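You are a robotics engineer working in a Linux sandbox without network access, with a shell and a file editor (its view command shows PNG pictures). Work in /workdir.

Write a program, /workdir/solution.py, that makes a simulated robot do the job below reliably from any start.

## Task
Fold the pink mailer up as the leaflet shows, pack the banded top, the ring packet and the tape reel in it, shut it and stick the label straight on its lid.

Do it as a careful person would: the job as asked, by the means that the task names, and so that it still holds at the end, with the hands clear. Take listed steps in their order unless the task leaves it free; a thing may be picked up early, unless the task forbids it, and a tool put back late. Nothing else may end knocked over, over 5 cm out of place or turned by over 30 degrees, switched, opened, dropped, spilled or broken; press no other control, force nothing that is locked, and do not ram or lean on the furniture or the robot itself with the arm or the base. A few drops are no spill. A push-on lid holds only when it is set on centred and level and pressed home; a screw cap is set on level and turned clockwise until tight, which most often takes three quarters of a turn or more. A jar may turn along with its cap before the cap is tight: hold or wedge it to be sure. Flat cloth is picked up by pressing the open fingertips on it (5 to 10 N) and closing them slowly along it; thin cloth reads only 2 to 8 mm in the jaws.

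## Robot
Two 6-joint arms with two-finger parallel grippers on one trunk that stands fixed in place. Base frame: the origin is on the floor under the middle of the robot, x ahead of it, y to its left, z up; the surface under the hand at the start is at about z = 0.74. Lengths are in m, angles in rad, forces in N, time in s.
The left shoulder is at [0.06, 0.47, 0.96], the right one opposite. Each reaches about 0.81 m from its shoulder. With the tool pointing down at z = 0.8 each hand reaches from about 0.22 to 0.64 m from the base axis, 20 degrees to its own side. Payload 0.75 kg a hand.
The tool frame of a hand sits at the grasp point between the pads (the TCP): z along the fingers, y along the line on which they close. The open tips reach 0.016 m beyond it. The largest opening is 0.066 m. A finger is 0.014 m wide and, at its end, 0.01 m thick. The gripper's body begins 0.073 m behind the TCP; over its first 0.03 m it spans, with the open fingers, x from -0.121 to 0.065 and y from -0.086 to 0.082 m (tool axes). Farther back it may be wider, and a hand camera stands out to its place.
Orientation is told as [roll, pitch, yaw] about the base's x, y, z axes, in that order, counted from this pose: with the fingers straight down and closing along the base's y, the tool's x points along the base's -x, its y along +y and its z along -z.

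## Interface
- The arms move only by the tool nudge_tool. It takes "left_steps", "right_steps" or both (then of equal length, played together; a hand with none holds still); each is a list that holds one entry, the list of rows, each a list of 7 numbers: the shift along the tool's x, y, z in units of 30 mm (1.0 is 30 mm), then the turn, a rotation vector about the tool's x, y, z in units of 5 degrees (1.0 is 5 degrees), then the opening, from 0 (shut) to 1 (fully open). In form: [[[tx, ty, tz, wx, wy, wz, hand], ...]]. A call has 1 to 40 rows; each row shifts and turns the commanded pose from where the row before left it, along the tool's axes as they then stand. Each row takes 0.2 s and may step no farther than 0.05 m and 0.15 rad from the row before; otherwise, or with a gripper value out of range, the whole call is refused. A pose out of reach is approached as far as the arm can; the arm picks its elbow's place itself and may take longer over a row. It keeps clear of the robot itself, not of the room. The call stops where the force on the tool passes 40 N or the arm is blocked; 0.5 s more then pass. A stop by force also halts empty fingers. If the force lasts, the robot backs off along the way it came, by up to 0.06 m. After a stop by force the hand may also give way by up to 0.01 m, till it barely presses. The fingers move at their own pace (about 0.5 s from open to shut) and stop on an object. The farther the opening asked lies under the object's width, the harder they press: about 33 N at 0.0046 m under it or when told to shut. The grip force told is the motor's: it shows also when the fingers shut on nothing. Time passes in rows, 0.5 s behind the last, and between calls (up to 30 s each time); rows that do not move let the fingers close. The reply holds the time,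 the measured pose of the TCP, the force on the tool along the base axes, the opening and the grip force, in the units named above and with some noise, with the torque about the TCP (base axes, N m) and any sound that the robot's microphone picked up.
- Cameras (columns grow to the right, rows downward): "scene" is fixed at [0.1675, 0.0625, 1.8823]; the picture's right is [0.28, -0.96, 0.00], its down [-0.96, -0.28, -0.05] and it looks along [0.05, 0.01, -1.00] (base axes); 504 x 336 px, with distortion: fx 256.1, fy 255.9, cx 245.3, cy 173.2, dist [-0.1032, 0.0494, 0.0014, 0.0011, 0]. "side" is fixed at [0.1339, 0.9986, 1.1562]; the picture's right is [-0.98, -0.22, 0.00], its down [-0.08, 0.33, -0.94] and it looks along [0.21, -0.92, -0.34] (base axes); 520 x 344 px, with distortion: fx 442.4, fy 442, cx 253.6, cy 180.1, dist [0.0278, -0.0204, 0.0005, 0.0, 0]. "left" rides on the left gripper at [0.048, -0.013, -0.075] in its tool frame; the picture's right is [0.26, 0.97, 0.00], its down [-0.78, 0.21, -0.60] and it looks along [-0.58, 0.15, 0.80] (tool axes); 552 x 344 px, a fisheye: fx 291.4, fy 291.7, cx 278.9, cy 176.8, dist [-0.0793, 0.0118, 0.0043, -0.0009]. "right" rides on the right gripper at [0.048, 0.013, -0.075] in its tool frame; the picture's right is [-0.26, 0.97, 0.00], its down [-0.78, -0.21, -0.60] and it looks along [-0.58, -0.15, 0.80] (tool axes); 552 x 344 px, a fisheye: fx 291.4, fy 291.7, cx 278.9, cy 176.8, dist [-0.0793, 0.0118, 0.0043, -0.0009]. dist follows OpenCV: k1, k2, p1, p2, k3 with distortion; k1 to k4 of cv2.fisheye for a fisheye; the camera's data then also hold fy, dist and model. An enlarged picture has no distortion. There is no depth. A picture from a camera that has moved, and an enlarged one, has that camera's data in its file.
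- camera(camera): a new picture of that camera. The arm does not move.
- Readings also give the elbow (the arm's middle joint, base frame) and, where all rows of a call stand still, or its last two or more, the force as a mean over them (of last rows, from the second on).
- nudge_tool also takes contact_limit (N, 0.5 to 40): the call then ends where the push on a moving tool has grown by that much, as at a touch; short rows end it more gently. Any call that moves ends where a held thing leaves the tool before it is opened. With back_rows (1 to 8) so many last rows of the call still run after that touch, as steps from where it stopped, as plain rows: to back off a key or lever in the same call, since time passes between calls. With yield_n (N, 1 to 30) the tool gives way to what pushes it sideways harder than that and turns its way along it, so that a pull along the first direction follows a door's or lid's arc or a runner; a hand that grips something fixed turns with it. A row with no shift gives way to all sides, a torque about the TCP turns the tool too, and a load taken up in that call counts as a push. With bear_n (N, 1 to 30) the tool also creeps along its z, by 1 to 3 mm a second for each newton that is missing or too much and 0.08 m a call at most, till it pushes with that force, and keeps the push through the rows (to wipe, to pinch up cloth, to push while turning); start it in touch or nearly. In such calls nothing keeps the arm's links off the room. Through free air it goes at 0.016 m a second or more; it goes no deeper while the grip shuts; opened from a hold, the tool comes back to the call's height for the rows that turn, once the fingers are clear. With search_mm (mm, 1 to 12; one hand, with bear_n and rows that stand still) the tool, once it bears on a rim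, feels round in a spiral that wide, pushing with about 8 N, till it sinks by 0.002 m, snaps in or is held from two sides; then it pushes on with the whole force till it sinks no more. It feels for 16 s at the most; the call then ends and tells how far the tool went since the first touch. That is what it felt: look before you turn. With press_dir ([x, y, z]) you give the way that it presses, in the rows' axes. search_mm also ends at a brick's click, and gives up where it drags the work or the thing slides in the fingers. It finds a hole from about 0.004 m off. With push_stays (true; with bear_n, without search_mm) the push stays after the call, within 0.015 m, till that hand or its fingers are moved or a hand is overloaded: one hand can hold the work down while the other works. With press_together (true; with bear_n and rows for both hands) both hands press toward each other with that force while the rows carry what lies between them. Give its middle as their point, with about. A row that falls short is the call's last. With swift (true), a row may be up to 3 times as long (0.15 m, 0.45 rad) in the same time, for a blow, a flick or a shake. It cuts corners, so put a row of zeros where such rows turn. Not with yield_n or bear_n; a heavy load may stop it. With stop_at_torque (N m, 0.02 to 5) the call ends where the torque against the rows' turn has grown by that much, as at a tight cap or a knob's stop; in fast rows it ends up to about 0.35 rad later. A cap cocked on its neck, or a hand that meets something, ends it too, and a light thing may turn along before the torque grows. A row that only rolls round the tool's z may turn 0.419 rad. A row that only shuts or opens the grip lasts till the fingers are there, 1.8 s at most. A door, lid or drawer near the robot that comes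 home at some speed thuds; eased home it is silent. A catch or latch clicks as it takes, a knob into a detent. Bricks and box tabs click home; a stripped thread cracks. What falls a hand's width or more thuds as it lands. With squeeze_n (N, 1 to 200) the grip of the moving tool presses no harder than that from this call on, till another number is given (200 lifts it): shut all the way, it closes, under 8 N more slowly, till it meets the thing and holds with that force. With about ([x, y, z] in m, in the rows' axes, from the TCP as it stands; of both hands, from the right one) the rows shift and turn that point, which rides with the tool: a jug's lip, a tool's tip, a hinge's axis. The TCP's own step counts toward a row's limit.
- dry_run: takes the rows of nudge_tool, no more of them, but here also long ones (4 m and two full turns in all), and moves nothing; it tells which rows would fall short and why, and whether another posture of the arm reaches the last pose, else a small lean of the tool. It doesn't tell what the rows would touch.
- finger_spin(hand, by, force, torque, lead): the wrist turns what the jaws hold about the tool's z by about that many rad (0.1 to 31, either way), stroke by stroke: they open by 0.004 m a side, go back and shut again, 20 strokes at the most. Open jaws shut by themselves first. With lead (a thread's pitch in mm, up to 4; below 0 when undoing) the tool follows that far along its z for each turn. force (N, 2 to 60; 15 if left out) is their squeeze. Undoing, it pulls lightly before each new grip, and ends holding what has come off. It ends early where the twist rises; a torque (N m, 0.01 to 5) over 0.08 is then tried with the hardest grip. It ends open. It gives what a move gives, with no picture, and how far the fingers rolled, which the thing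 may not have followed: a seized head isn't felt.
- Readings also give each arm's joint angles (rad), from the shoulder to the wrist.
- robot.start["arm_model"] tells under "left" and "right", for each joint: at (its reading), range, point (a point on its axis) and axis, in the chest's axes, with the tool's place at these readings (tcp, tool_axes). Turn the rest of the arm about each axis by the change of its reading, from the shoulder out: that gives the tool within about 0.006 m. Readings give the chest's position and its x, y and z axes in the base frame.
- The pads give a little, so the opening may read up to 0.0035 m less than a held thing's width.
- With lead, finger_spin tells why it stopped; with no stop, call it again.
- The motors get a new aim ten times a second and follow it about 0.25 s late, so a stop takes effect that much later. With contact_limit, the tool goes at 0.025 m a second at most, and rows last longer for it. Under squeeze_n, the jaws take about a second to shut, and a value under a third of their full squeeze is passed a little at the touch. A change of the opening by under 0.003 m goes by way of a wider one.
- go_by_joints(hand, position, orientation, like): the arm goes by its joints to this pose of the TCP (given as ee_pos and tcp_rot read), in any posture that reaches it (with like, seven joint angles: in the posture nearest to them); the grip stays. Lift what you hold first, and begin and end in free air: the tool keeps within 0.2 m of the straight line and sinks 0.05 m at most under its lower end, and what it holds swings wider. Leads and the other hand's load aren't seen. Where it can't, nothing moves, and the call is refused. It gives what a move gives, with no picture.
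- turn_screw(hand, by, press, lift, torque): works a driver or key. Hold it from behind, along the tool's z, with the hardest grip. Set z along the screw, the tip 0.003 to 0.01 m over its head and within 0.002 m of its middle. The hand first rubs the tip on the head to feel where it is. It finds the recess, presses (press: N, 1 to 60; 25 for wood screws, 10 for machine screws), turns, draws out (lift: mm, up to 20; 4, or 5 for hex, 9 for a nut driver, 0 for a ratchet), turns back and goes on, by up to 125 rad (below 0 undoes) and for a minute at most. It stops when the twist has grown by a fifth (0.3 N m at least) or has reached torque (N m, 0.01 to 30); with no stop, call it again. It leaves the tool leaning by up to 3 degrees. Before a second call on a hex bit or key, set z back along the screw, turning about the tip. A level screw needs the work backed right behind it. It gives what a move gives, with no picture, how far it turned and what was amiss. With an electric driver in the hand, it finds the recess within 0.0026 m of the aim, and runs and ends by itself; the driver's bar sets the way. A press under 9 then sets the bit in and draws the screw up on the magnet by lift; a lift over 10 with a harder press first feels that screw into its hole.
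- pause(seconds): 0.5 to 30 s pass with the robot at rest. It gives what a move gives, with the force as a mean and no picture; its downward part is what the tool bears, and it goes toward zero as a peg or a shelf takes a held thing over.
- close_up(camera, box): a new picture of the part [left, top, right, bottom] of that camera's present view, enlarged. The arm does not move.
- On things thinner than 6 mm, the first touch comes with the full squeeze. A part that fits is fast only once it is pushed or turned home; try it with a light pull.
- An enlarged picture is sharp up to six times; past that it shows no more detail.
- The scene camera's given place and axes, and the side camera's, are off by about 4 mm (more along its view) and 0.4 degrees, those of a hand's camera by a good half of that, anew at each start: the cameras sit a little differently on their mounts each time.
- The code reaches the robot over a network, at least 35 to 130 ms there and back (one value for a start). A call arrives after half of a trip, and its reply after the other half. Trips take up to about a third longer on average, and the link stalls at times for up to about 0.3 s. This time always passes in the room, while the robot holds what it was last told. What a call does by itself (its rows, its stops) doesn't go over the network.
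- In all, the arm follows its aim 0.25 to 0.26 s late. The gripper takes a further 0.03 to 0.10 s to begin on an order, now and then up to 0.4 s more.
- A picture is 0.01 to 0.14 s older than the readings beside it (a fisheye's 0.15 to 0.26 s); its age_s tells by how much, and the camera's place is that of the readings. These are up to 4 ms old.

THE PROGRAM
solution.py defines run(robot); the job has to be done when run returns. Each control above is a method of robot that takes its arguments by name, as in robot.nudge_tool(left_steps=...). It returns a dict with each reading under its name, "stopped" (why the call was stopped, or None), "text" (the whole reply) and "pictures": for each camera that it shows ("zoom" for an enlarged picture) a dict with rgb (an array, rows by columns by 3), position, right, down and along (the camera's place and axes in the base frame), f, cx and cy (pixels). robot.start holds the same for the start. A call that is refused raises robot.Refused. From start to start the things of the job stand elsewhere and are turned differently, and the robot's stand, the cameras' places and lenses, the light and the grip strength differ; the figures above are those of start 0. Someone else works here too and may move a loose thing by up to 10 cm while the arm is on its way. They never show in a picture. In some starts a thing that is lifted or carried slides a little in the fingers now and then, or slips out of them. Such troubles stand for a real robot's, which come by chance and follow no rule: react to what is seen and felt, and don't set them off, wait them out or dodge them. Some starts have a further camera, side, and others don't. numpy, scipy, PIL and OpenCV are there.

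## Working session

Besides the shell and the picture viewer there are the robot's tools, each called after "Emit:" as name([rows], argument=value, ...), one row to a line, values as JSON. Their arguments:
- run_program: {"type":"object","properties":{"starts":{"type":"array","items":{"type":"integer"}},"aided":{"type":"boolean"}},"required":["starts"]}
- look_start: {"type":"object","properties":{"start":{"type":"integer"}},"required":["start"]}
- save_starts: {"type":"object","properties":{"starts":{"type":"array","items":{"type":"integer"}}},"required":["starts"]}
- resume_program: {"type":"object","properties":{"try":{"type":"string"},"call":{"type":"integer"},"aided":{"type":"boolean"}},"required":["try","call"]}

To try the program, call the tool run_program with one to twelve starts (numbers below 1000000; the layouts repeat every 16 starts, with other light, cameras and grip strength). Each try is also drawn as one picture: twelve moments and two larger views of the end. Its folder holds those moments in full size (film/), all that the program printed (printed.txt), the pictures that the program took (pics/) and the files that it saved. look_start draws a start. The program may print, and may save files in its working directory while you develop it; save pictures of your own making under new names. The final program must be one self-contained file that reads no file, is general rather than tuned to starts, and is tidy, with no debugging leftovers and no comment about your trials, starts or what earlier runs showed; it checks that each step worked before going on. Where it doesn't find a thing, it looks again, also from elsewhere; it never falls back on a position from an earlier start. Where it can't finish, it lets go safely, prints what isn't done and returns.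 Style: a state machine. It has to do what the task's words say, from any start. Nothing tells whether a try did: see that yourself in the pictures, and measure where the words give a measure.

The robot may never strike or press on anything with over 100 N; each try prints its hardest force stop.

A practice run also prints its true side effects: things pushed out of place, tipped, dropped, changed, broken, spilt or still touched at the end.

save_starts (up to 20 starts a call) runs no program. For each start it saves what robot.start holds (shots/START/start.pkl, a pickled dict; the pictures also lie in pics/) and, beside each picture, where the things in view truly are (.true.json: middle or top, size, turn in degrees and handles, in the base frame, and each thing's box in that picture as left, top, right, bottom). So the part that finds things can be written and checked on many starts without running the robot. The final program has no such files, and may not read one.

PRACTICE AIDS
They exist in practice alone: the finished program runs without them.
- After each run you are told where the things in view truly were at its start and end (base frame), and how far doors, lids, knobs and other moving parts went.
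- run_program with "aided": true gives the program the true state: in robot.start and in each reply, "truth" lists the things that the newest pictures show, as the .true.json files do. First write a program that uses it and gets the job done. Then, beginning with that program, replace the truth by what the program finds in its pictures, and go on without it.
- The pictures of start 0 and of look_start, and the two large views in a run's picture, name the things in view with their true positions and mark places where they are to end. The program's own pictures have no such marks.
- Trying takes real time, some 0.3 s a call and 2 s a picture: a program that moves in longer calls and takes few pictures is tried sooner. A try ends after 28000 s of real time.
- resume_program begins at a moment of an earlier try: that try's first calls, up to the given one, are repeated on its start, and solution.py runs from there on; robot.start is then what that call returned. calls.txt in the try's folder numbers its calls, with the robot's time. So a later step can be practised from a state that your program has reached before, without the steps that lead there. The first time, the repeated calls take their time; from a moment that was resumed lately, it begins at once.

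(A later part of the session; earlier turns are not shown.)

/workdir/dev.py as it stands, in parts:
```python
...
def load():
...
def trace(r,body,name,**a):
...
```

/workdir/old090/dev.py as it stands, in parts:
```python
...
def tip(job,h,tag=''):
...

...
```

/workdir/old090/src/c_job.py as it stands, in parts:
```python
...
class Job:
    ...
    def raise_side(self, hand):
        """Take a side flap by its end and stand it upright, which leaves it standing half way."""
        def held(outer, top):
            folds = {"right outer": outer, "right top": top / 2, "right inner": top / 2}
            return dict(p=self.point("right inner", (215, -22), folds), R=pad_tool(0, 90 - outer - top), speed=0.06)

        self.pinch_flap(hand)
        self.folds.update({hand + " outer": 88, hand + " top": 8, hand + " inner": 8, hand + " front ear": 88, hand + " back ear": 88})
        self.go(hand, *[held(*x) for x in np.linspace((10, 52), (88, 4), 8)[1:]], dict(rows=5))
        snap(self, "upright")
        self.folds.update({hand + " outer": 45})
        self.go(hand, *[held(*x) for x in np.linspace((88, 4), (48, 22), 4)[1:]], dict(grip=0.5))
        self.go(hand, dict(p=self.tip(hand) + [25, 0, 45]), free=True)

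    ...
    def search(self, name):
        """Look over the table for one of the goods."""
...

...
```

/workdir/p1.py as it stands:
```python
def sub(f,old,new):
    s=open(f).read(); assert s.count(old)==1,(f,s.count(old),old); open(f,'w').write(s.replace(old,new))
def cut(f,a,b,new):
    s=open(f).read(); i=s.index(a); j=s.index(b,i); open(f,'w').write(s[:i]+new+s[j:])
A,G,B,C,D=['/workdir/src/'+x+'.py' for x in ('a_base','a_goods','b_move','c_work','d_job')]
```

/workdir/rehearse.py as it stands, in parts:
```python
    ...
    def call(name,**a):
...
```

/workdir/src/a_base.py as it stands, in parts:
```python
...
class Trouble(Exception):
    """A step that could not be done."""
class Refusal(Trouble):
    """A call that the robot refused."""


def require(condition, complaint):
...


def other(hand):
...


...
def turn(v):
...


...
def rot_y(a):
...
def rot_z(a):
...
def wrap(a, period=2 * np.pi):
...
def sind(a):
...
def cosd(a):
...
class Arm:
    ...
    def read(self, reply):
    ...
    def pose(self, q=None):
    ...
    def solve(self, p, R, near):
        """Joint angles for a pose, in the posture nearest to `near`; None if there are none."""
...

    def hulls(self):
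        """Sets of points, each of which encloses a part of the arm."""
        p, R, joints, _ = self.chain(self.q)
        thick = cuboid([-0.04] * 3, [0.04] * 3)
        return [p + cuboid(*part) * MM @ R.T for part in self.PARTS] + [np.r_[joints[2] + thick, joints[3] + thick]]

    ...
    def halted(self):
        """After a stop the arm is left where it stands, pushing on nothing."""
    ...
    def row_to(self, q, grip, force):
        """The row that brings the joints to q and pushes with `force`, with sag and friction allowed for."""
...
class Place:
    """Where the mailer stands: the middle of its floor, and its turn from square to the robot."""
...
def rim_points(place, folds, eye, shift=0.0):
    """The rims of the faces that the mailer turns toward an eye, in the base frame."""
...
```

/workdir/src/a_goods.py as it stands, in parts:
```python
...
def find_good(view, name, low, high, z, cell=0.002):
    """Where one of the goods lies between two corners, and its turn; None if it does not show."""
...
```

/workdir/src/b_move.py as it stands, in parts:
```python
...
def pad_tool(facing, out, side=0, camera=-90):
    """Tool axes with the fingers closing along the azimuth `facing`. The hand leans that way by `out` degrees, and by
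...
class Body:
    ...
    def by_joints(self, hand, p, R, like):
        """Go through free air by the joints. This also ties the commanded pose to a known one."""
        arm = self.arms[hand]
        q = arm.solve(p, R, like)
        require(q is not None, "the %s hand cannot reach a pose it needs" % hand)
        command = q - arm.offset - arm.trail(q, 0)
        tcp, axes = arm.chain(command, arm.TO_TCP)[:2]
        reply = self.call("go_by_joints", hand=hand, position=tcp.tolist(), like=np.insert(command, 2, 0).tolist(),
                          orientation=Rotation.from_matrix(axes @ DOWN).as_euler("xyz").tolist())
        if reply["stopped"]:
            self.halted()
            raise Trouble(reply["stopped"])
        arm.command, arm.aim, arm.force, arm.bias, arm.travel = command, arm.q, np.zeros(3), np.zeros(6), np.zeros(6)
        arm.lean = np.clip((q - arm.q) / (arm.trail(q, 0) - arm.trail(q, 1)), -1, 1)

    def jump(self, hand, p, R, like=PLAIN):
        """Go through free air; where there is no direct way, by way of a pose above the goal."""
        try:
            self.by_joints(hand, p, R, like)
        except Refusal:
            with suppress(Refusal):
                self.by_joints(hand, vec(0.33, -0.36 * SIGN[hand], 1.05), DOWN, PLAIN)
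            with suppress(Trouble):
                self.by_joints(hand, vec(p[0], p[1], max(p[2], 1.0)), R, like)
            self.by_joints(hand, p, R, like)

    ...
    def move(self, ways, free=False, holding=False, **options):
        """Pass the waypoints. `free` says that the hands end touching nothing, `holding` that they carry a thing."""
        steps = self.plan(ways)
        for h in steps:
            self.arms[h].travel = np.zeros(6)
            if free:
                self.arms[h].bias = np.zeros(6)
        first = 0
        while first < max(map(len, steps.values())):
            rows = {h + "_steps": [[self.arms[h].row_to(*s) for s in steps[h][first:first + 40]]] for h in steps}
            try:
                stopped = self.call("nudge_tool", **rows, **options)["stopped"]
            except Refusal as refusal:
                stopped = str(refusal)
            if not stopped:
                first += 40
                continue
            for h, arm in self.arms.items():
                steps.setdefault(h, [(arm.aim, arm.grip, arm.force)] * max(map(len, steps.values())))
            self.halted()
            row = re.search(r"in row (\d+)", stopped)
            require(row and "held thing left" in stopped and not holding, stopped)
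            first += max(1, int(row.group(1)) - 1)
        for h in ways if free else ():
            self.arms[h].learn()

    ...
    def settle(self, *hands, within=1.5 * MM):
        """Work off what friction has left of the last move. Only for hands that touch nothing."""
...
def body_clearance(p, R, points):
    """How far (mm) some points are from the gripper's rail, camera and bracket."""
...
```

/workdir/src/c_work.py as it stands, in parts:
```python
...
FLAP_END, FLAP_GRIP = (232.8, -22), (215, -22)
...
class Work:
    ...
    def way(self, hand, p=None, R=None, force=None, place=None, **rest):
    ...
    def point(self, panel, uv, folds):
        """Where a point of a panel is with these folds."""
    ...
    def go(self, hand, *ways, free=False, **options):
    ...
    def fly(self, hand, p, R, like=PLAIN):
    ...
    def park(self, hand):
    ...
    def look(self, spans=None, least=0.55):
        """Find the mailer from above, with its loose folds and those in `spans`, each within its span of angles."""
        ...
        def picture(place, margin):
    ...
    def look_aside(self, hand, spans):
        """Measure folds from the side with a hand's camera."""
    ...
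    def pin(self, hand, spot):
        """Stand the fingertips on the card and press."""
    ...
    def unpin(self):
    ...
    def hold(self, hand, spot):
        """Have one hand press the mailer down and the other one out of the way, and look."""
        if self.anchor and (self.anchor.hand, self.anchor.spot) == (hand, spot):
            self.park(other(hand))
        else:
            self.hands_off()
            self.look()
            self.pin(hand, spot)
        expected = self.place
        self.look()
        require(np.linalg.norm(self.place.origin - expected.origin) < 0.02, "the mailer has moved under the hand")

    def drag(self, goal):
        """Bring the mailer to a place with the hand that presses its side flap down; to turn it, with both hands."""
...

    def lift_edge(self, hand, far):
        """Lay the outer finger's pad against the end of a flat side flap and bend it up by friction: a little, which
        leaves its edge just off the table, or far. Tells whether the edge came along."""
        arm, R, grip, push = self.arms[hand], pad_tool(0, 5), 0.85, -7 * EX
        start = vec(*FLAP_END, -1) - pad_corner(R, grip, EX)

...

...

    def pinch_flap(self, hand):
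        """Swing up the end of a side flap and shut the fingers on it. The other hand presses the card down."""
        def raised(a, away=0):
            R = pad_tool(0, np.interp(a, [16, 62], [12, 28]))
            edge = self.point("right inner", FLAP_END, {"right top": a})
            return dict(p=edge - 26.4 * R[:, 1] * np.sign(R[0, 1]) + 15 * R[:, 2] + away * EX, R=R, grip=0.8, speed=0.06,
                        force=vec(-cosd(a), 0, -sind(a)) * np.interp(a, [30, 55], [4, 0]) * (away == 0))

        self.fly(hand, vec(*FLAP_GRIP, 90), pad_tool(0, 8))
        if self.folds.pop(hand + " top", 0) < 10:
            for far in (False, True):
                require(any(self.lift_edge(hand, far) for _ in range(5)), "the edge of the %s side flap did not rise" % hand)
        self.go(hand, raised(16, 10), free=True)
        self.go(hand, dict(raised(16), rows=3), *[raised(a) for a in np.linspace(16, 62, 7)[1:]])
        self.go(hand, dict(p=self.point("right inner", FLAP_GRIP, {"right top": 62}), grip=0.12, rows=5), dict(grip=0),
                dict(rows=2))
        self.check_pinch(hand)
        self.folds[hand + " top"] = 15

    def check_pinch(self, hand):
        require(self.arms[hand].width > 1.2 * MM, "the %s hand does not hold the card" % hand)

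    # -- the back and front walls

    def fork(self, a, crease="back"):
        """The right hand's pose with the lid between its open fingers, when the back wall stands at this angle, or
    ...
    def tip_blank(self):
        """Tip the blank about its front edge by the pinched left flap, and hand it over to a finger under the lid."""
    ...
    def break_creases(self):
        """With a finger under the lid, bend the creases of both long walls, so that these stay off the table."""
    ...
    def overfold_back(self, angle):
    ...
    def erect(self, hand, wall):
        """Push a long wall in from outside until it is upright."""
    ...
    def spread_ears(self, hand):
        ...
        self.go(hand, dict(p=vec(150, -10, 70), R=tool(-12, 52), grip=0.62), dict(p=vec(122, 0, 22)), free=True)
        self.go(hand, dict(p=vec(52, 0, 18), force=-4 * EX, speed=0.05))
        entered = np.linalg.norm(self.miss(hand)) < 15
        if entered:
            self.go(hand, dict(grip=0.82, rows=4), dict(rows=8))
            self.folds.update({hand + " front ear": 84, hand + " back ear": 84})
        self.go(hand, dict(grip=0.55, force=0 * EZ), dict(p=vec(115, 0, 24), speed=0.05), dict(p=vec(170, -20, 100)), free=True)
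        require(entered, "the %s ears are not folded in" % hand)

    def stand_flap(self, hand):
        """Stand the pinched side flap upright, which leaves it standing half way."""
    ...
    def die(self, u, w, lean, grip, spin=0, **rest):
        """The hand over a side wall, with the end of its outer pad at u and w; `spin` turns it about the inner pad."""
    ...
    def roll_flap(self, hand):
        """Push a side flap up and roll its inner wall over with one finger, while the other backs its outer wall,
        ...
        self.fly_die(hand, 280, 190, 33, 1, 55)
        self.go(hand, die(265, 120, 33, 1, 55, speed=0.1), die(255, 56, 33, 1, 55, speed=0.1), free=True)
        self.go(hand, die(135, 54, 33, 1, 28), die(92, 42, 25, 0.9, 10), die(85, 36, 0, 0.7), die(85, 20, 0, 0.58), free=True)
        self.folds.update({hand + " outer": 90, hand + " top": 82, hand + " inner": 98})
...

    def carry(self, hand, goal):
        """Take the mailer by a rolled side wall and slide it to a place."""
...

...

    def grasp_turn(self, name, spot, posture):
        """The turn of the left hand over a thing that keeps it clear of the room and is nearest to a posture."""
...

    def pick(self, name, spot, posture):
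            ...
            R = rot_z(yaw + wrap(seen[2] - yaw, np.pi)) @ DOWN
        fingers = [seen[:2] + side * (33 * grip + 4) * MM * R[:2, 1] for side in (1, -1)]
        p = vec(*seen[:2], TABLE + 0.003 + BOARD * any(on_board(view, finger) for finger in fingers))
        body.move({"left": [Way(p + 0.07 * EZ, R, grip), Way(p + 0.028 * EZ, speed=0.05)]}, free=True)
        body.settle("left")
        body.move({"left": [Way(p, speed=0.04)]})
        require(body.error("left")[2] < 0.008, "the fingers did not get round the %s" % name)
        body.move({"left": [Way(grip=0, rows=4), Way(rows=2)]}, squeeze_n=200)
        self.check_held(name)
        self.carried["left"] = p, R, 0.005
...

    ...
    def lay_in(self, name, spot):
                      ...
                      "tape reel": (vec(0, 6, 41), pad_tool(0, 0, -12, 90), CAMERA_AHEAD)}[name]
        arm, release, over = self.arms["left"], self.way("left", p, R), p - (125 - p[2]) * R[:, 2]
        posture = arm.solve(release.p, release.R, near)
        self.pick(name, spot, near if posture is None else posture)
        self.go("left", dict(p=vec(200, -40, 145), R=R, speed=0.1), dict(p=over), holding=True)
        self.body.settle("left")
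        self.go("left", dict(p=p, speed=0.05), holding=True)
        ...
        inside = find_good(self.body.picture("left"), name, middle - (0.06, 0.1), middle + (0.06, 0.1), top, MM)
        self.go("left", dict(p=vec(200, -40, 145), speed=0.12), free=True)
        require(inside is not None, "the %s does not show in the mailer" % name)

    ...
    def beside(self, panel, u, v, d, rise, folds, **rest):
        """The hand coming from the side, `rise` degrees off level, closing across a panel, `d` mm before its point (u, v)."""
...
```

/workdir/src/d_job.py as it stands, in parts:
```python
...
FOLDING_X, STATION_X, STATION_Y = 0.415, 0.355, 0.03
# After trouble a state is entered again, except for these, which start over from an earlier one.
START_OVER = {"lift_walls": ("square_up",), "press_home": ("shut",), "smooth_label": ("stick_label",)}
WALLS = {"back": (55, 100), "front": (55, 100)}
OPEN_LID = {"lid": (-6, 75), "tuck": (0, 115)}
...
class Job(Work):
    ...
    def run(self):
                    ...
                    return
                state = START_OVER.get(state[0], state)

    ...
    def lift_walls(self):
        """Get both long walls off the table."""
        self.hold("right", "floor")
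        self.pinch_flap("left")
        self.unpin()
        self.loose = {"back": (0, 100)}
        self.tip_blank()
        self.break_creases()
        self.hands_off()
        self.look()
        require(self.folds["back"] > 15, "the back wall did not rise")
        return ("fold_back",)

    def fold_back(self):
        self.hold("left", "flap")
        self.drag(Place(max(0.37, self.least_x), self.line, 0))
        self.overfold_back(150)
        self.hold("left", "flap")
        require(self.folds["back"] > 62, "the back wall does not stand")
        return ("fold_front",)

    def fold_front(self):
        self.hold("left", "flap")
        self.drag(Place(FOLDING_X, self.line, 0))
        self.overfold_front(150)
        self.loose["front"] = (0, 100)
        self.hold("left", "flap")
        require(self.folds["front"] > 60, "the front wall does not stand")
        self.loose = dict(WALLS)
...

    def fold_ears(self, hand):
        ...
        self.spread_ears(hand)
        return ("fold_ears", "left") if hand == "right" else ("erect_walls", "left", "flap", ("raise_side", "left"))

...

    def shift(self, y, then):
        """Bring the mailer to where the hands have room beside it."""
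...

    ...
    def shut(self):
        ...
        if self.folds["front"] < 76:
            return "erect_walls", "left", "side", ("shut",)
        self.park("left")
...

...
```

```bash
cd /workdir; cat > t24.py <<'E'
import glob,re,sys
for d in sorted(glob.glob(sys.argv[1])):
    try: L=open(d+'/trace.txt').read().split('\n')
    except: continue
    out=[]; k=0
    g=lambda n,l:(re.search(' '+n+r'(\d+)',l) or [0,'?'])[1]
    for i,l in enumerate(L):
        if 'overfold_back' in l and 'pause' not in l and g('B',l)!='?' and int(g('B',l))>120 and not out: out.append('max%s'%g('B',l))
        if 'swing_fork<overfold_back' in l and g('B',l)!='?' and int(g('B',l))>120 and not out: out.append('max%s'%g('B',l))
        if 'spread_ears' in l:
            k+=1; h='R' if k<=4 else 'L'
            if k%4==3: out.append('%s: B%s F%s BE%s FE%s'%(h,g('B',l),g('F',l),g(h+'BE',l),g(h+'FE',l)))
            if k%4==0: out.append('-> %s %s'%(g(h+'BE',l),g(h+'FE',l)))
        if 'look_aside<erect' in l and '>' not in l and len(out)<8: out.append('| B%s'%g('B',l))
        if '>fly_die<roll' in l and len(out)<10: out.append('roll B%s'%g('B',l))
    print(d[5:],' '.join(out))
E
python t24.py 'runs/09[45]*'; grep -h "overfold_back" runs/095_start37/trace.txt runs/095_start43/trace.txt | cut -c1-170
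```

```text
094_start17 
094_start22 R: B71 F65 BE145 FE158 -> 81 90 L: B70 F66 BE148 FE158 -> 87 93 | B70 | B85 roll B85 roll B84
094_start25 R: B73 F67 BE149 FE158 -> ? 88 L: B68 F67 BE143 FE157 -> 80 89 | B68 | B84 roll B81 roll B80 roll B80 roll B80
094_start26 R: B75 F65 BE144 FE158 -> ? 88 L: B68 F67 BE145 FE155 -> 82 87 | B68 | B84 roll B82 roll B81
095_start32 R: B71 F68 BE147 FE157 -> 83 89 L: B70 F66 BE146 FE158 -> 81 88 | B69 | B84 roll B82 roll B83
095_start33 R: B70 F66 BE145 FE159 -> 80 88 L: B66 F69 BE142 FE155 -> 79 87 | B66 | B84 roll B80 roll B75 roll B67
095_start34 
095_start35 R: B72 F67 BE147 FE158 -> 82 88 L: B70 F64 BE149 FE160 -> 87 94 | B70 | B84 roll B84 roll B84
095_start36 R: B72 F68 BE148 FE157 -> ? 92 L: B68 F67 BE145 FE157 -> 82 89 | B68 | B85 roll B83 roll B82
095_start37 R: B64 F68 BE147 FE157 -> 82 88 L: B64 F66 BE147 FE158 -> 81 88 | B63 | B78 roll B77 roll B73
095_start39 R: B74 F69 BE149 FE157 -> ? 92 L: B72 F66 BE147 FE158 -> 81 89 | B72 | B85 roll B82 roll B82
095_start40 R: B71 F70 BE151 FE156 -> ? 87 L: B72 F63 BE148 FE160 -> 86 94 | B71 | B85 roll B85 roll B84
095_start41 R: B68 F67 BE150 FE157 -> 87 92 L: B68 F68 BE147 FE156 -> 81 87 | B68 | B84 roll B82 roll B81
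095_start43 R: B76 F67 BE149 FE158 -> ? 92 L: B70 F66 BE149 FE159 -> 82 89 | B70 | B86 roll B84 roll B83
095_start46 R: B74 F69 BE148 FE157 -> ? 88 L: B70 F65 BE146 FE159 -> 85 93 | B70 | B84 roll B84
095_start47 R: B71 F65 BE145 FE158 -> 80 88 L: B68 F66 BE142 FE158 -> 80 89 | B68 | B85 roll B81 roll B81
110 t193 >enter_fork<overfold_back: L(-142,2,6) e(-1,1,0) F(-8,-8,23) w66 R(198,99,205) e(-230,164,-87) F(1,-6,1) w66 | B26 F17 LI9 LT12 RW12 | box(-5,-6,2) y0.1 t0 
111 t198 enter_fork<overfold_back: L(-142,3,7) e(0,1,1) F(-6,-8,23) w66 R(48,164,56) e(4,5,-1) F(7,-8,5) w66 | B23 LI9 LT12 RW12 | box(-5,-6,3) y0.1 t1 
112 t205 swing_fork<overfold_back: L(-141,3,7) e(1,1,1) F(-1,0,5) w66 R(65,-43,54) e(1,8,7) F(0,2,1) w36 | LBE-8 LI9 LT12 Lid6 RBE-8 RW-5 | box(-4,-8,2) y-0.9 t0 
113 t206 swing_fork<overfold_back: L(-140,3,7) e(2,2,1) F(-2,-1,3) w66 R(65,-42,55) e(1,9,8) F(-2,1,2) w34 | LBE-8 LI9 LT12 Lid5 RBE-8 RW-6 | box(-3,-9,2) y-0.9 t0 
114 t226 overfold_back<fold_back: L(-140,3,7) e(0,-1,0) F(1,0,0) w66 R(66,-40,57) e(0,2,2) F(0,0,1) w33 | LBE-5 LI9 LT12 Lid3 RBE-5 RW-4 | box(-3,-11,1) y-1.9 t0 
115 t231 swing_fork<overfold_back: L(-140,3,7) e(0,-1,0) F(1,0,1) w66 R(53,68,116) e(2,1,-2) F(3,-6,3) w66 | B78 LI9 LT12 | box(-2,-18,1) y-3.9 t0 
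116 t233 leave_fork<overfold_back: L(-140,3,7) e(0,-1,0) F(0,-1,1) w66 R(146,66,171) e(0,-1,-2) F(-3,7,-4) w66 | LI9 LT12 | box(-2,-18,1) y-3.9 t0 
119 t209 >enter_fork<overfold_back: L(-144,0,7) e(0,1,1) F(-7,-6,25) w66 R(199,98,204) e(-181,159,-87) F(1,-8,1) w66 | B28 F17 LI9 LT13 RW12 | box(-1,-3,1) y0.3 t0 
120 t214 enter_fork<overfold_back: L(-144,0,7) e(0,1,1) F(-6,-6,24) w66 R(47,159,60) e(3,2,-2) F(5,-8,4) w66 | B27 LI9 LT13 RW12 | box(-1,-3,2) y0.3 t0 
121 t221 swing_fork<overfold_back: L(-143,0,7) e(1,1,1) F(-1,0,3) w66 R(65,-42,56) e(0,9,9) F(-1,1,0) w36 | LBE-7 LI9 LT13 Lid7 RBE-6 RW-3 | box(0,-3,2) y-0.7 t0 
122 t222 swing_fork<overfold_back: L(-143,0,6) e(0,1,0) F(0,1,19) w66 R(64,-44,53) e(-1,7,6) F(5,0,11) w32 | LBE-9 LI9 LT13 Lid10 RBE-9 RW-12 | box(0,-4,1) y-0.7 t0 
123 t242 overfold_back<fold_back: L(-143,0,7) e(0,1,1) F(1,0,20) w65 R(64,-46,49) e(0,5,2) F(-1,2,6) w34 | LBE-19 LI9 LT13 Lid7 RBE-19 RW-11 | box(0,-4,2) y-0.7 t0 
124 t243 swing_fork<overfold_back: L(-142,-1,7) e(1,0,1) F(-1,0,4) w65 R(63,-34,67) e(12,-101,-51) F(-1,1,3) w33 | LBE-8 LI9 LT13 RBE-8 RW-3 | box(0,-4,2) y-0.7 t0 
125 t247 swing_fork<overfold_back: L(-143,-1,7) e(0,1,1) F(2,1,12) w65 R(53,63,108) e(2,-4,-9) F(4,-8,3) w66 | B85 LBE-8 LI9 LT13 RBE-8 | box(0,-4,2) y-0.7 t0 
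126 t249 leave_fork<overfold_back: L(-143,-1,7) e(0,1,1) F(3,1,11) w65 R(148,64,166) e(1,-3,-7) F(-4,7,-4) w66 | B85 LBE-8 LI9 LT13 RBE-8 | box(0,-4,2) y-0.7 t0 
```

```bash
cd /workdir; for d in runs/095*; do echo -n "${d:9} "; awk '/== .*fold_back/{s="b"} /== .*fold_front/{printf "%s  ", last; s="f"} /== .*fold_ears right/{printf "%s\n", last; exit} /look/{last=$0; sub(/.*\) 0\./,"0.",last); sub(/\| box.*/,"",last); gsub(/[LR][BFIOTW]E?-?[0-9]+ /,"",last)}' $d/notes.txt; done; echo; grep -c "held thing" runs/095*/notes.txt; grep -h "STOP" runs/095*/notes.txt | awk '{print $3}' | sort | uniq -c; awk '$1>=96 && $1<=170' runs/095_start33/trace.txt | sed 's/top(.*//; s/label.*//' | grep -v "park\|>\|withdraw" | cut -c1-180 | head -n 50
```

```text
start32 0.97 B85 || B83 F18   0.98 B81 F75 || B80 F84 
start33 0.96 B73 || B72 F17   0.95 B73 F56 || B73 F56   0.98 B73 F75 || B73 F83 
start34 start35 0.97 B81 || B80 F18   0.97 B79 F88 || B79 F83 
start36 0.98 B86 || B85 F18   0.96 B82 F83 || B81 F83 
start37 0.98 B80 || B78 F17   0.95 B75 F77 || B74 F83 
start39 0.97 B85 || B84 F17   0.97 B82 F79 || B81 F84 
start40 0.93 B86 || B85 F18   0.91 B81 F78 || B81 F83 
start41 0.95 B85 || B84 F17   0.98 B81 F85 || B80 F81 
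start43 0.90 B87 || B85 F18   0.63 B86 F81 || B83 F84 
start46 0.97 B85 || B84 F18   0.98 B82 F77 || B81 F83 
start47 0.96 B85 || B84 F17   0.98 B81 F71 || B80 F82 

runs/095_start32/notes.txt:1
runs/095_start33/notes.txt:1
runs/095_start34/notes.txt:0
runs/095_start35/notes.txt:1
runs/095_start36/notes.txt:2
runs/095_start37/notes.txt:3
runs/095_start39/notes.txt:1
runs/095_start40/notes.txt:0
runs/095_start41/notes.txt:1
runs/095_start43/notes.txt:2
runs/095_start46/notes.txt:1
runs/095_start47/notes.txt:1
      1 pinch_wing<fold_wing
      3 roll_flap<roll_side
     12 swing_fork<overfold_back
96 t167 pin<break_creases: L(-20,-74,4) e(0,1,-2) F(-6,-3,12) w0 R(45,167,40) e(2,2,-1) F(4,-3,3) w66 | B4 F7 LT16 RW9 | box(-2,0,8) y-0.1 t7 
97 t171 swing_fork<break_creases: L(-19,-74,4) e(1,1,-2) F(-7,-3,12) w0 R(53,49,196) e(3,7,0) F(-5,9,-4) w66 | B8 F51 LT16 RW17 | box(-2,-18,40) y-0.1 t51 
98 t174 swing_fork<break_creases: L(-19,-73,4) e(1,2,-2) F(-4,-2,10) w0 R(45,163,61) e(1,-1,1) F(5,-10,4) w66 | F15 LT16 RW8 | box(-2,-1,14) y-0.1 t15 
99 t176 unpin<break_creases: L(-18,-73,5) e(1,1,-1) F(-1,0,0) w0 R(43,162,60) e(1,-1,0) F(4,-8,3) w66 | F15 LT16 RW8 | box(-2,0,15) y0.2 t15 
100 t178 unpin<break_creases: L(-15,-70,102) e(3,3,6) F(0,1,-5) w0 R(43,162,60) e(1,-1,0) F(4,-5,3) w66 | F16 RW8 | box(-2,0,15) y0.2 t14 
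102 t182 pin<break_creases: L(-1,-28,14) e(-1,0,-2) F(-4,-4,4) w0 R(43,163,60) e(1,0,0) F(3,-5,3) w66 | F16 RW8 | box(-2,0,15) y0.2 t14 
103 t182 pin<break_creases: L(0,-25,15) e(0,3,-1) F(-1,0,-4) w0 R(43,163,60) e(1,0,0) F(3,-4,3) w66 | F16 RW8 | box(-2,0,15) y0.2 t14 
104 t183 pin<break_creases: L(1,-26,15) e(1,2,-1) F(6,4,-5) w0 R(43,163,60) e(0,0,0) F(3,-4,3) w66 | F16 RW8 | box(-2,0,15) y0.2 t14 
105 t184 pin<break_creases: L(1,-29,15) e(1,-1,-1) F(5,4,-6) w0 R(43,163,60) e(0,0,0) F(2,-3,2) w66 | F16 RW8 | box(-2,0,15) y0.2 t14 
106 t186 pin<break_creases: L(2,-28,6) e(2,0,0) F(0,0,15) w0 R(43,163,59) e(1,0,-1) F(3,-4,1) w66 | B10 F16 Lid3 RW27 | box(-1,2,4) y0.2 t3 
107 t190 swing_fork<break_creases: L(2,-28,5) e(2,0,-1) F(-1,0,15) w0 R(61,56,119) e(7,11,2) F(-3,10,-4) w66 | B71 F16 Lid6 RW16 | box(-2,2,1) y0.2 t0 
108 t193 swing_fork<break_creases: L(2,-28,5) e(2,0,-1) F(-1,0,16) w0 R(45,154,60) e(1,-2,-2) F(5,-9,4) w66 | B29 F16 RW12 | box(-2,2,1) y0.2 t0 
109 t195 leave_fork<break_creases: L(2,-28,5) e(2,0,-1) F(-1,0,16) w0 R(141,157,119) e(2,1,1) F(-4,9,-5) w66 | B29 F16 LT16 RW12 | box(-2,2,1) y0.2 t0 
111 t201 unpin<hands_off: L(2,-27,5) e(1,1,-1) F(-2,-1,4) w0 | B28 F16 LT16 | box(-1,1,1) y1.2 t0 
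112 t203 unpin<hands_off: L(3,-28,94) e(1,-1,0) F(1,1,-5) w0 | B27 F16 LT15 | box(-1,4,24) y0.2 t27 
123 t213 both<shove: L(-94,4,13) e(1,0,1) F(1,1,3) w0 R(93,-4,12) e(-2,0,0) F(-1,1,4) w0 | LI8 LT15 | box(5,-4,2) y-1.3 t0 
124 t214 both<shove: L(-94,3,4) e(1,0,0) F(-4,-2,11) w0 R(93,-4,5) e(-2,0,1) F(2,-3,10) w0 | LI8 LT15 | box(5,-4,1) y-1.3 t0 
125 t215 both<shove: L(-90,-3,3) e(-4,7,-1) F(-7,-3,10) w0 R(103,-24,6) e(0,6,2) F(-6,8,1) w0 | LI8 LT15 | box(9,-14,1) y-4.3 t0 
126 t217 both<shove: L(-91,-3,40) e(-1,1,0) F(1,0,-5) w0 R(99,-17,39) e(0,2,-1) F(1,0,-6) w0 | LI8 LT15 | box(8,-12,2) y-3.3 t0 
132 t226 pin<hold: L(-143,-1,14) e(-1,-1,-2) F(-3,-3,4) w66 | B26 F17 LI8 LT15 | box(5,-1,2) y-0.5 t0 
133 t226 pin<hold: L(-142,0,15) e(0,0,-1) F(-1,0,-6) w66 | B26 F17 LI8 LT15 | box(5,-1,2) y-0.5 t0 
134 t228 pin<hold: L(-143,0,5) e(-1,0,-1) F(-4,-4,20) w66 | B26 F17 LI8 LT15 | box(5,-1,2) y-0.5 t0 
136 t231 drag<fold_back: L(-141,44,5) e(0,0,-1) F(-2,-10,13) w66 | B25 F17 LI8 LT15 | box(7,41,2) y-0.6 t0 
137 t232 drag<fold_back: L(-142,44,5) e(0,0,-1) F(-1,-4,17) w66 | B25 F17 LI8 LT15 | box(7,41,2) y-0.6 t0 
140 t241 enter_fork<overfold_back: L(-143,3,5) e(0,1,-1) F(-1,-3,17) w66 R(47,165,51) e(3,3,-1) F(7,-11,2) w66 | B24 LI8 LT15 RW11 | box(5,-1,3) y-0.6 t1 
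141 t249 swing_fork<overfold_back: L(-142,2,6) e(1,0,0) F(-1,0,5) w66 R(62,-41,54) e(-2,10,7) F(1,-1,3) w34 | LBE-7 LI8 LT15 Lid7 RBE-7 RW-7 | box(6,-4,2) y-1.6 t0 
142 t250 swing_fork<overfold_back: L(-143,0,5) e(0,-1,-1) F(6,6,7) w66 R(64,-46,51) e(-1,5,4) F(-4,3,4) w32 | LBE-12 LI8 LT15 Lid6 RBE-12 RW-12 | box(7,-6,2) y-2.6 t0 
143 t271 overfold_back<fold_back: L(-142,-1,5) e(1,-3,-1) F(3,2,9) w66 R(65,-49,48) e(0,2,1) F(-1,2,4) w33 | LBE-12 LI8 LT15 RBE-12 RW-10 | box(7,-17,1) y-5.6 t0 
144 t275 swing_fork<overfold_back: L(-143,-2,5) e(0,-3,-1) F(3,2,8) w66 R(55,70,111) e(3,3,-6) F(7,-8,3) w66 | B72 LBE-4 LI8 LT15 RBE-4 | box(7,-17,3) y-5.6 t1 
145 t277 leave_fork<overfold_back: L(-143,-2,5) e(0,-3,-1) F(2,2,9) w66 R(146,66,167) e(-1,-1,-5) F(-4,8,-5) w66 | LBE-4 LI8 LT15 RBE-4 | box(7,-17,2) y-5.6 t0 
150 t285 pin<drag: L(-146,1,5) e(0,-3,-1) F(2,1,8) w66 R(143,-2,17) e(1,-2,1) F(5,-3,4) w66 | LBE-4 LI8 LT15 RBE-4 | box(5,-2,2) y-0.9 t0 
151 t286 pin<drag: L(-146,1,5) e(0,-3,-1) F(2,0,9) w66 R(142,-2,16) e(0,-2,0) F(3,-4,4) w66 | LBE-4 LI8 LT15 RBE-4 | box(5,-2,2) y-0.9 t0 
152 t287 pin<drag: L(-146,1,5) e(0,-3,-1) F(3,1,8) w66 R(141,-1,15) e(-1,-1,-1) F(5,-5,3) w66 | LBE-4 LI8 LT15 RBE-4 | box(5,-2,2) y-0.9 t0 
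153 t289 pin<drag: L(-147,2,5) e(-1,-2,-1) F(2,2,11) w66 R(142,1,7) e(0,1,1) F(10,-6,26) w66 | LBE-4 LI8 LT15 RBE-4 | box(4,-1,2) y-0.9 t0 
154 t292 drag<fold_front: L(-157,50,5) e(-3,1,-1) F(-3,-11,18) w66 R(131,75,7) e(-2,0,1) F(6,-12,19) w66 | LBE-4 LI8 LT14 RBE-4 | box(-5,61,2) y4.1 t0 
155 t293 drag<fold_front: L(-157,50,5) e(0,0,-1) F(3,6,8) w66 R(131,75,7) e(0,0,1) F(6,-7,25) w66 | LBE-4 LI8 LT14 RBE-4 | box(-5,61,2) y4.1 t0 
156 t294 unpin<drag: L(-148,-1,5) e(-1,-1,-1) F(3,4,9) w66 R(141,1,7) e(-1,0,1) F(6,-8,9) w66 | LBE-4 LI8 LT14 RBE-4 | box(4,-3,2) y0.5 t0 
157 t297 unpin<drag: L(-148,-1,5) e(-1,-1,-1) F(4,5,9) w66 R(140,-1,97) e(-1,-2,0) F(0,0,-5) w66 | LBE-4 LI8 LT14 RBE-4 | box(4,-3,2) y0.5 t0 
161 t303 overfold_front<fold_front: L(-146,1,5) e(-1,-1,-1) F(4,3,10) w65 R(23,-92,17) e(1,0,0) F(-2,1,3) w66 | B73 F17 LBE-4 LI8 LT14 | box(6,-2,2) y-0.3 t0 
162 t306 overfold_front<fold_front: L(-149,3,4) e(-3,1,-2) F(3,3,10) w66 R(20,-62,56) e(-5,-11,-3) F(-13,5,-5) w40 | B73 F51 LBE-4 LI8 LT14 | box(4,8,6) y2.7 t3 
163 t308 overfold_front<fold_front: L(-152,5,4) e(-7,3,-2) F(1,3,11) w66 R(15,-5,40) e(-10,-16,0) F(9,-9,4) w33 | B73 F96 LBE-4 LI8 LT11 RBE-4 | box(2,24,2) y7.7 t0 
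164 t328 overfold_front<fold_front: L(-152,6,6) e(-6,3,0) F(1,2,9) w66 R(14,-1,41) e(-11,-12,1) F(3,-5,4) w33 | B73 F98 LBE-4 LI8 LT10 RBE-4 | box(2,27,1) y8.7 t0 
165 t334 overfold_front<fold_front: L(-152,5,5) e(-7,3,-1) F(0,2,10) w66 R(188,-99,150) e(-2,1,0) F(-7,4,-1) w33 | B73 F56 LBE-4 LI8 LT8 | box(2,28,3) y8.7 t0 
```

```bash
cd /workdir; cp -r src old095; python - <<'E'
from p1 import *
# arms
sub(A,'''    def hulls(self):''','''    def reach(self, p, R, near):
        q = self.solve(p, R, near)
        if q is None:
            raise Refusal("the %s hand cannot reach a pose it needs" % self.hand)
        return q

    def hulls(self):''')
sub(A,'''    """A call that the robot refused."""''','''    """A move that the robot refused or cannot make."""''')
sub(B,'''        q = arm.solve(p, R, like)
        require(q is not None, "the %s hand cannot reach a pose it needs" % hand)
''','''        q = arm.reach(p, R, like)
''')
sub(B,'''        try:
            self.by_joints(hand, p, R, like)
        except Refusal:
            with suppress(Refusal):
                self.by_joints(hand, vec(0.33, -0.36 * SIGN[hand], 1.05), DOWN, PLAIN)
            with suppress(Trouble):''','''        self.arms[hand].reach(p, R, like)
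        try:
            self.by_joints(hand, p, R, like)
        except Refusal:
            with suppress(Refusal):
                self.by_joints(hand, vec(0.33, -0.36 * SIGN[hand], 1.05), DOWN, PLAIN)
            with suppress(Refusal):''')
cut(B,'''        first = 0
        while first''','''        for h in ways if free''','''        first, stops, length = 0, 0, max(map(len, steps.values()))
        while first < length:
            rows = {h + "_steps": [[self.arms[h].row_to(*s) for s in steps[h][first:first + 40]]] for h in steps}
            try:
                stopped = self.call("nudge_tool", **rows, **options)["stopped"]
            except Refusal as refusal:
                stopped = str(refusal)
            if not stopped:
                first += 40
                continue
            still = {arm: (arm.aim, arm.force, arm.lean, arm.bias) for h, arm in self.arms.items() if h not in ways}
            self.halted()
            # Card that only leant on a finger counts as a held thing too: go on, and let the other hand press again.
            row, stops = re.search(r"in row (\\d+)", stopped), stops + 1
            require(row and "held thing left" in stopped and not holding and stops < 10, stopped)
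            first += max(0, int(row.group(1)) - 1)
            for arm, state in still.items():
                arm.aim, arm.force, arm.lean, arm.bias = state
                steps[arm.hand] = [(arm.aim, arm.grip, arm.force)] * length
''')
# holder check
sub(C,'''        if self.anchor and (self.anchor.hand, self.anchor.spot) == (hand, spot):''','''        if self.anchor and (self.anchor.hand, self.anchor.spot) == (hand, spot) and self.arms[hand].load[2] > 12:''')
# flap pinch
cut(C,'    def lift_edge(self','    def check_pinch','''    def pinch_flap(self, hand):
        """Lay the outer finger's pad against the end of a side flap, swing that up by friction and shut the fingers on it.
        The other hand presses the card down."""
        def raised(a, aside=(0, 0, 0), push=1, **rest):
            R = pad_tool(0, np.interp(a, [12, 62], [5, 28]))
            edge = self.point("right inner", FLAP_END, {"right top": a})
            p = edge - 28 * R[:, 1] * np.sign(R[0, 1]) + np.interp(a, [12, 62], [1.5, 15]) * R[:, 2] + aside
            force = push * vec(-cosd(a), 0, -sind(a)) * np.interp(a, [20, 35, 58], [7, 5, 0])
            return dict(p=p, R=R, grip=0.85, force=force, **{"speed": 0.05, **rest})

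        self.fly(hand, vec(*FLAP_GRIP, 90), pad_tool(0, 8))
        for _ in range(5):
            self.go(hand, raised(0, (10, 0, 50), 0, speed=0.1), raised(0, (6, 0, 10), 0), free=True)
            self.body.settle(hand)
            self.go(hand, raised(0, (6, 0, 0), 0, speed=0.02), raised(0, (-2, 0, 0), rows=3), raised(0, (-2, 0, 7), rows=10),
                    *[raised(a) for a in np.linspace(12, 62, 8)])
            self.go(hand, dict(p=self.point("right inner", FLAP_GRIP, {"right top": 62}), grip=0.12, rows=5), dict(grip=0),
                    dict(rows=2))
            if self.arms[hand].width > 1.2 * MM:
                break
            self.go(hand, dict(p=self.tip(hand) + 40 * EZ), dict(grip=0.85), free=True)
        self.check_pinch(hand)
        self.folds[hand + " top"] = 15

''')
# ears
sub(C,'''dict(p=vec(52, 0, 18), force=-4 * EX, speed=0.05))''','''dict(p=vec(52, 3, 18), force=-4 * EX, speed=0.05))''')
sub(C,'''dict(grip=0.82, rows=4), dict(rows=8))''','''dict(grip=0.88, rows=4), dict(rows=8))''')
sub(C,'''        self.go(hand, dict(grip=0.55, force=0 * EZ), dict(p=vec(115, 0, 24), speed=0.05), dict(p=vec(170, -20, 100)), free=True)''',
'''        self.go(hand, dict(grip=0.05, force=0 * EZ, rows=10), dict(p=vec(115, 0, 24), speed=0.04), dict(p=vec(170, -20, 100)), free=True)''')
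sub(C,'''hand + " front ear": 84, hand + " back ear": 84''','''hand + " front ear": 88, hand + " back ear": 88''')
# roll
cut(C,'''        self.go(hand, die(135, 54''','    def carry(self','''        self.folds.update({hand + " top": 45, hand + " inner": 65})
        self.go(hand, die(135, 54, 33, 1, 28), die(92, 42, 25, 0.9, 10), die(85, 36, 0, 0.7), die(85, 20, 0, 0.58), free=True)
        self.go(hand, die(85, 22, 0, 0.35, rows=3), die(84.5, 25, 0, 0.14, rows=3), dict(grip=0), dict(rows=2), squeeze_n=200)
        self.go(hand, dict(rows=3), die(82, 20, 0, 0, force=-15 * EZ, rows=6), dict(rows=3), squeeze_n=6)
        self.go(hand, dict(force=0 * EZ), die(85, 22, 0, 0.35), squeeze_n=200)
        self.go(hand, dict(grip=0.5), die(96, 100, 0, 0.5, speed=0.08), free=True)
        if self.body.clicks == clicks:
            self.go(hand, die(75, 92, 0, 0), die(75, 77, 0, 0, speed=0.03), dict(force=-21 * EZ), dict(rows=10))
            self.go(hand, dict(force=0 * EZ), die(75, 100, 0, 0), die(96, 130, 0, 0.5), free=True)

''')
sub(C,'''        self.go(hand, die(265, 120, 33''','''        self.go(hand, die(265, 120, 33''')
# pick
cut(C,'    def grasp_turn(self','        fingers = [seen','''    def grasp_turns(self, name, spot, posture):
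        """The turns and postures of the left hand over a thing: first those clear of the room and near to a posture."""
        arm, p = self.arms["left"], vec(*spot[:2], TABLE + 0.004)
        room = np.r_[BASE_EDGE, rim_points(self.place, self.folds, self.body.scene.t)]
        options = []
        for yaw in spot[2] + np.radians(np.arange(0, 360, 15 if name == "tape reel" else 180)):
            R = rot_z(yaw) @ DOWN
            q = arm.solve(p, R, posture)
            if q is not None and abs(q[5]) < 2.85:
                options.append((abs(q[5] - posture[5]) + max(0, 45 - body_clearance(p, R, room)) / 6, yaw, q))
        return [option[1:] for option in sorted(options, key=lambda option: option[0])]

    def hover(self, name, spot, posture):
        """Bring the left hand's camera straight over a thing, and give the hand's turn."""
        for yaw, q in self.grasp_turns(name, spot, posture):
            R = rot_z(yaw) @ DOWN @ rot_y(np.radians(20))
            with suppress(Refusal):
                self.body.jump("left", vec(*spot[:2], TABLE + 0.2) - R @ vec(0.048, 0, -0.091), R, q)
                return yaw
        raise Trouble("the %s is out of reach" % name)

    def pick(self, name, spot, posture):
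        """Look at a thing from above with the hand's camera, and again just before gripping it, and lift it."""
        def sighting(view):
            return find_good(view, name, spot[:2] - 0.09, spot[:2] + 0.09, TABLE + 0.02, MM)

        body, grip = self.body, min(1, (GOODS[name][1] + 13) / 66)
        yaw = self.hover(name, spot, posture)
        view = body.picture("left")
        seen = sighting(view)
        require(seen is not None and np.linalg.norm(seen[:2] - spot[:2]) < 0.02, "the %s is not where it was" % name)
        R = rot_z(yaw if name == "tape reel" else yaw + wrap(seen[2] - yaw, np.pi)) @ DOWN
''')
sub(C,'''        body.settle("left")
        body.move({"left": [Way(p, speed=0.04)]})''','''        body.settle("left")
        body.move({"left": [Way(rows=2)]})
        again = sighting(body.picture("left"))
        require(again is None or np.linalg.norm(again[:2] - seen[:2]) < 0.015, "the %s has been moved" % name)
        body.move({"left": [Way(p, speed=0.04)]})''')
sub(C,'''        posture = arm.solve(release.p, release.R, near)
        self.pick(name, spot, near if posture is None else posture)
        self.go("left", dict(p=vec(200, -40, 145), R=R, speed=0.1), dict(p=over), holding=True)
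''','''        beside = self.way("left", vec(200, -40, 145), R, speed=0.1)
        posture = arm.reach(beside.p, beside.R, near)
        self.pick(name, spot, posture)
        half_way = Way((arm.pose(arm.aim)[0] + beside.p) / 2, arm.pose((arm.aim + posture) / 2)[1], speed=0.1)
        self.body.move({"left": [half_way, beside, self.way("left", over)]}, holding=True)
''')
sub(C,'''        arm, release, over = self.arms["left"], self.way("left", p, R), p - (125 - p[2]) * R[:, 2]''','''        arm, over = self.arms["left"], p - (125 - p[2]) * R[:, 2]''')
sub(C,'''        self.go("left", dict(p=vec(200, -40, 145), speed=0.12), free=True)
        require(inside''','''        self.body.move({"left": [beside]}, free=True)
        require(inside''')
# states
sub(D,'''# After trouble a state is entered again, except for these, which start over from an earlier one.
START_OVER = {"lift_walls": ("square_up",), "press_home": ("shut",), "smooth_label": ("stick_label",)}
''','''# While one hand works on a side wall, the other holds the flat flap or the finished wall opposite.
OPPOSITE = {"left": "flap", "right": "side"}
# After trouble a state is entered again, except for these, which start over from an earlier one.
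START_OVER = {("lift_walls",): ("square_up",), ("press_home",): ("shut",), ("smooth_label",): ("stick_label",),
              **{("roll_side", h): ("erect_walls", h, OPPOSITE[h], 84, ("roll_side", h)) for h in HANDS}}
''')
sub(D,"START_OVER.get(state[0], state)","START_OVER.get(state, state)")
cut(D,'''        self.hold("right", "floor")''','    def fold_front','''        self.hold("right", "floor")
        if self.folds.get("back", 0) <= 15:
            self.pinch_flap("left")
            self.unpin()
            self.loose = {"back": (0, 100)}
            self.tip_blank()
            self.break_creases()
            self.park("right")
            self.unpin()
            self.pin("left", "flap")
            self.look()
        require(self.folds["back"] > 15, "the back wall did not rise")
        return ("fold_back",)

    def fold_back(self):
        """Fold the back wall far over, so that it springs back no farther than upright."""
        self.hold("left", "flap")
        for least in (81, 78, 70):
            self.drag(Place(max(0.37, self.least_x), self.line, 0))
            self.overfold_back(150)
            self.hold("left", "flap")
            if self.folds["back"] > least:
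                return ("fold_front",)
        raise Trouble("the back wall does not stand")

''')
cut(D,'''        return ("fold_ears", "left") if hand''','    def shift(self','''        return ("fold_ears", "left") if hand == "right" else ("erect_walls", "left", "flap", 84, ("raise_side", "left"))

    def erect_walls(self, hand, spot, upright, then):
        """Bring both long walls to an angle, or as near to it as they will stay."""
        self.hold(other(hand), spot)
        self.loose.pop("front", None)
        for slack in (0, 2, 10):
            self.look_aside(hand, WALLS)
            leaning = [wall for wall in WALLS if self.folds[wall] < upright - slack]
            if not leaning:
                return then
            for wall in leaning:
                self.erect(hand, wall)
        raise Trouble("the long walls do not stay upright")

    def raise_side(self, hand):
        outer = hand + " outer"
        self.hold(other(hand), OPPOSITE[hand])
        self.loose[outer] = (0, 70)
        if self.folds.get(outer, 0) < 30:
            self.pinch_flap(hand)
            self.stand_flap(hand)
            self.hold(other(hand), OPPOSITE[hand])
        require(self.folds[outer] > 30, "the %s side wall did not rise" % hand)
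        return "roll_side", hand

    def roll_side(self, hand):
        """Roll a side wall over the ears till its tab clicks."""
        clicks, outer = self.body.clicks, hand + " outer"
        self.loose[outer] = (15, 92)
        self.roll_flap(hand)
        require(self.body.clicks > clicks, "the tab of the %s side wall did not click" % hand)
        del self.loose[outer]
        self.folds.update({outer: 90, hand + " top": 82, hand + " inner": 98})
        if hand == "left":
            return "shift", max(STATION_Y, self.feeder + 0.315), ("raise_side", "right")
        return "shift", STATION_Y, ("erect_walls", "right", "side", 79, ("shift", STATION_Y, ("pack", 0)))

''')
sub(D,'''return "erect_walls", "left", "side", ("shut",)''','''return "erect_walls", "left", "side", 79, ("shut",)''')
E
grep -n "lift_edge\|pad_corner" src/*.py dev.py rehearse.py; cat rehearse.py
```

```text
src/b_move.py:23:def pad_corner(R, grip, outward):
src/c_work.py:346:                p = self.point("front", (30, -121.3), {"front": a}) - pad_corner(R, grip, -EY)
dev.py:78:    after(Work,'lift_edge',lambda r,s,hand,far:note('  edge',hand,far,r) if not r else None)
# offline rehearsal: the arms follow their aims exactly, all checks pass; tells of reach and joint limits
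from dev import *
import types
def rehearse(edge,line,feeder,label_x):
    st=pickle.load(open('shots/0/start.pkl','rb'))
    class Refused(Exception): pass
    job=Job(types.SimpleNamespace(start=st,Refused=Refused)); b=job.body; seen=set()
    def call(name,**a):
        b.clicks+=1
        if name=='go_by_joints': b.arms[a['hand']].reading=np.delete(a['like'],2)
        for h,arm in b.arms.items():
            if h+'_steps' in a or a.get('hand')==h:
                if name=='nudge_tool': arm.reading=arm.aim-arm.offset
                arm.width=max(arm.grip*0.066+np.linalg.norm(arm.force)*0.0002,0.002); q=arm.q
                m=np.minimum(q-arm.LOW,arm.HIGH-q); d=np.linalg.norm(arm.chain(q)[2][3]-arm.shoulder)
                if (m.min()<0.1 or d>0.585 or abs(q[4])<0.15) and (caller(),h) not in seen: seen.add((caller(),h)); print('   ',caller(),h,np.round(q,2),'reach %.3f'%d)
        return dict(stopped=None,text='')
    b.call=call; b.picture=lambda *a:None; b.from_above=lambda *a:None
    for a in b.arms.values(): a.learn=lambda:None
    job.look=lambda *a,**k:None
    J.measure_mailer=lambda v,p,f,s:(p,{**f,**{k:90 for k in s if 'wing' in k}},1)
    job.least_x,job.line,job.feeder=max(0.3,label_x-0.005),line,feeder; job.place=Place(0.36,0.02,0.3)
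    job.search_label=lambda:Place(label_x,feeder-0.059,0); J.find_label=lambda *a:job.search_label(); job.see_label=lambda *a:np.zeros(3)
    job.search_good=lambda n:vec(0.4,0.4,0); job.check_held=lambda n:None; J.find_good=lambda *a:vec(0.4,0.4,0); J.on_board=lambda *a:True
    state=('square_up',)
    while state:
        try: state=job.enter(*state)
        except Trouble as e: print('TROUBLE',state,e,caller_of(e)); return
    print('ok',edge,line,feeder)
for a in ((0.18,-0.05,-0.33,0.275),(0.25,-0.05,-0.33,0.375),(0.25,0.07,-0.215,0.375),(0.18,0.07,-0.215,0.275),(0.2,0.0,-0.378,0.325)): rehearse(*a)
```

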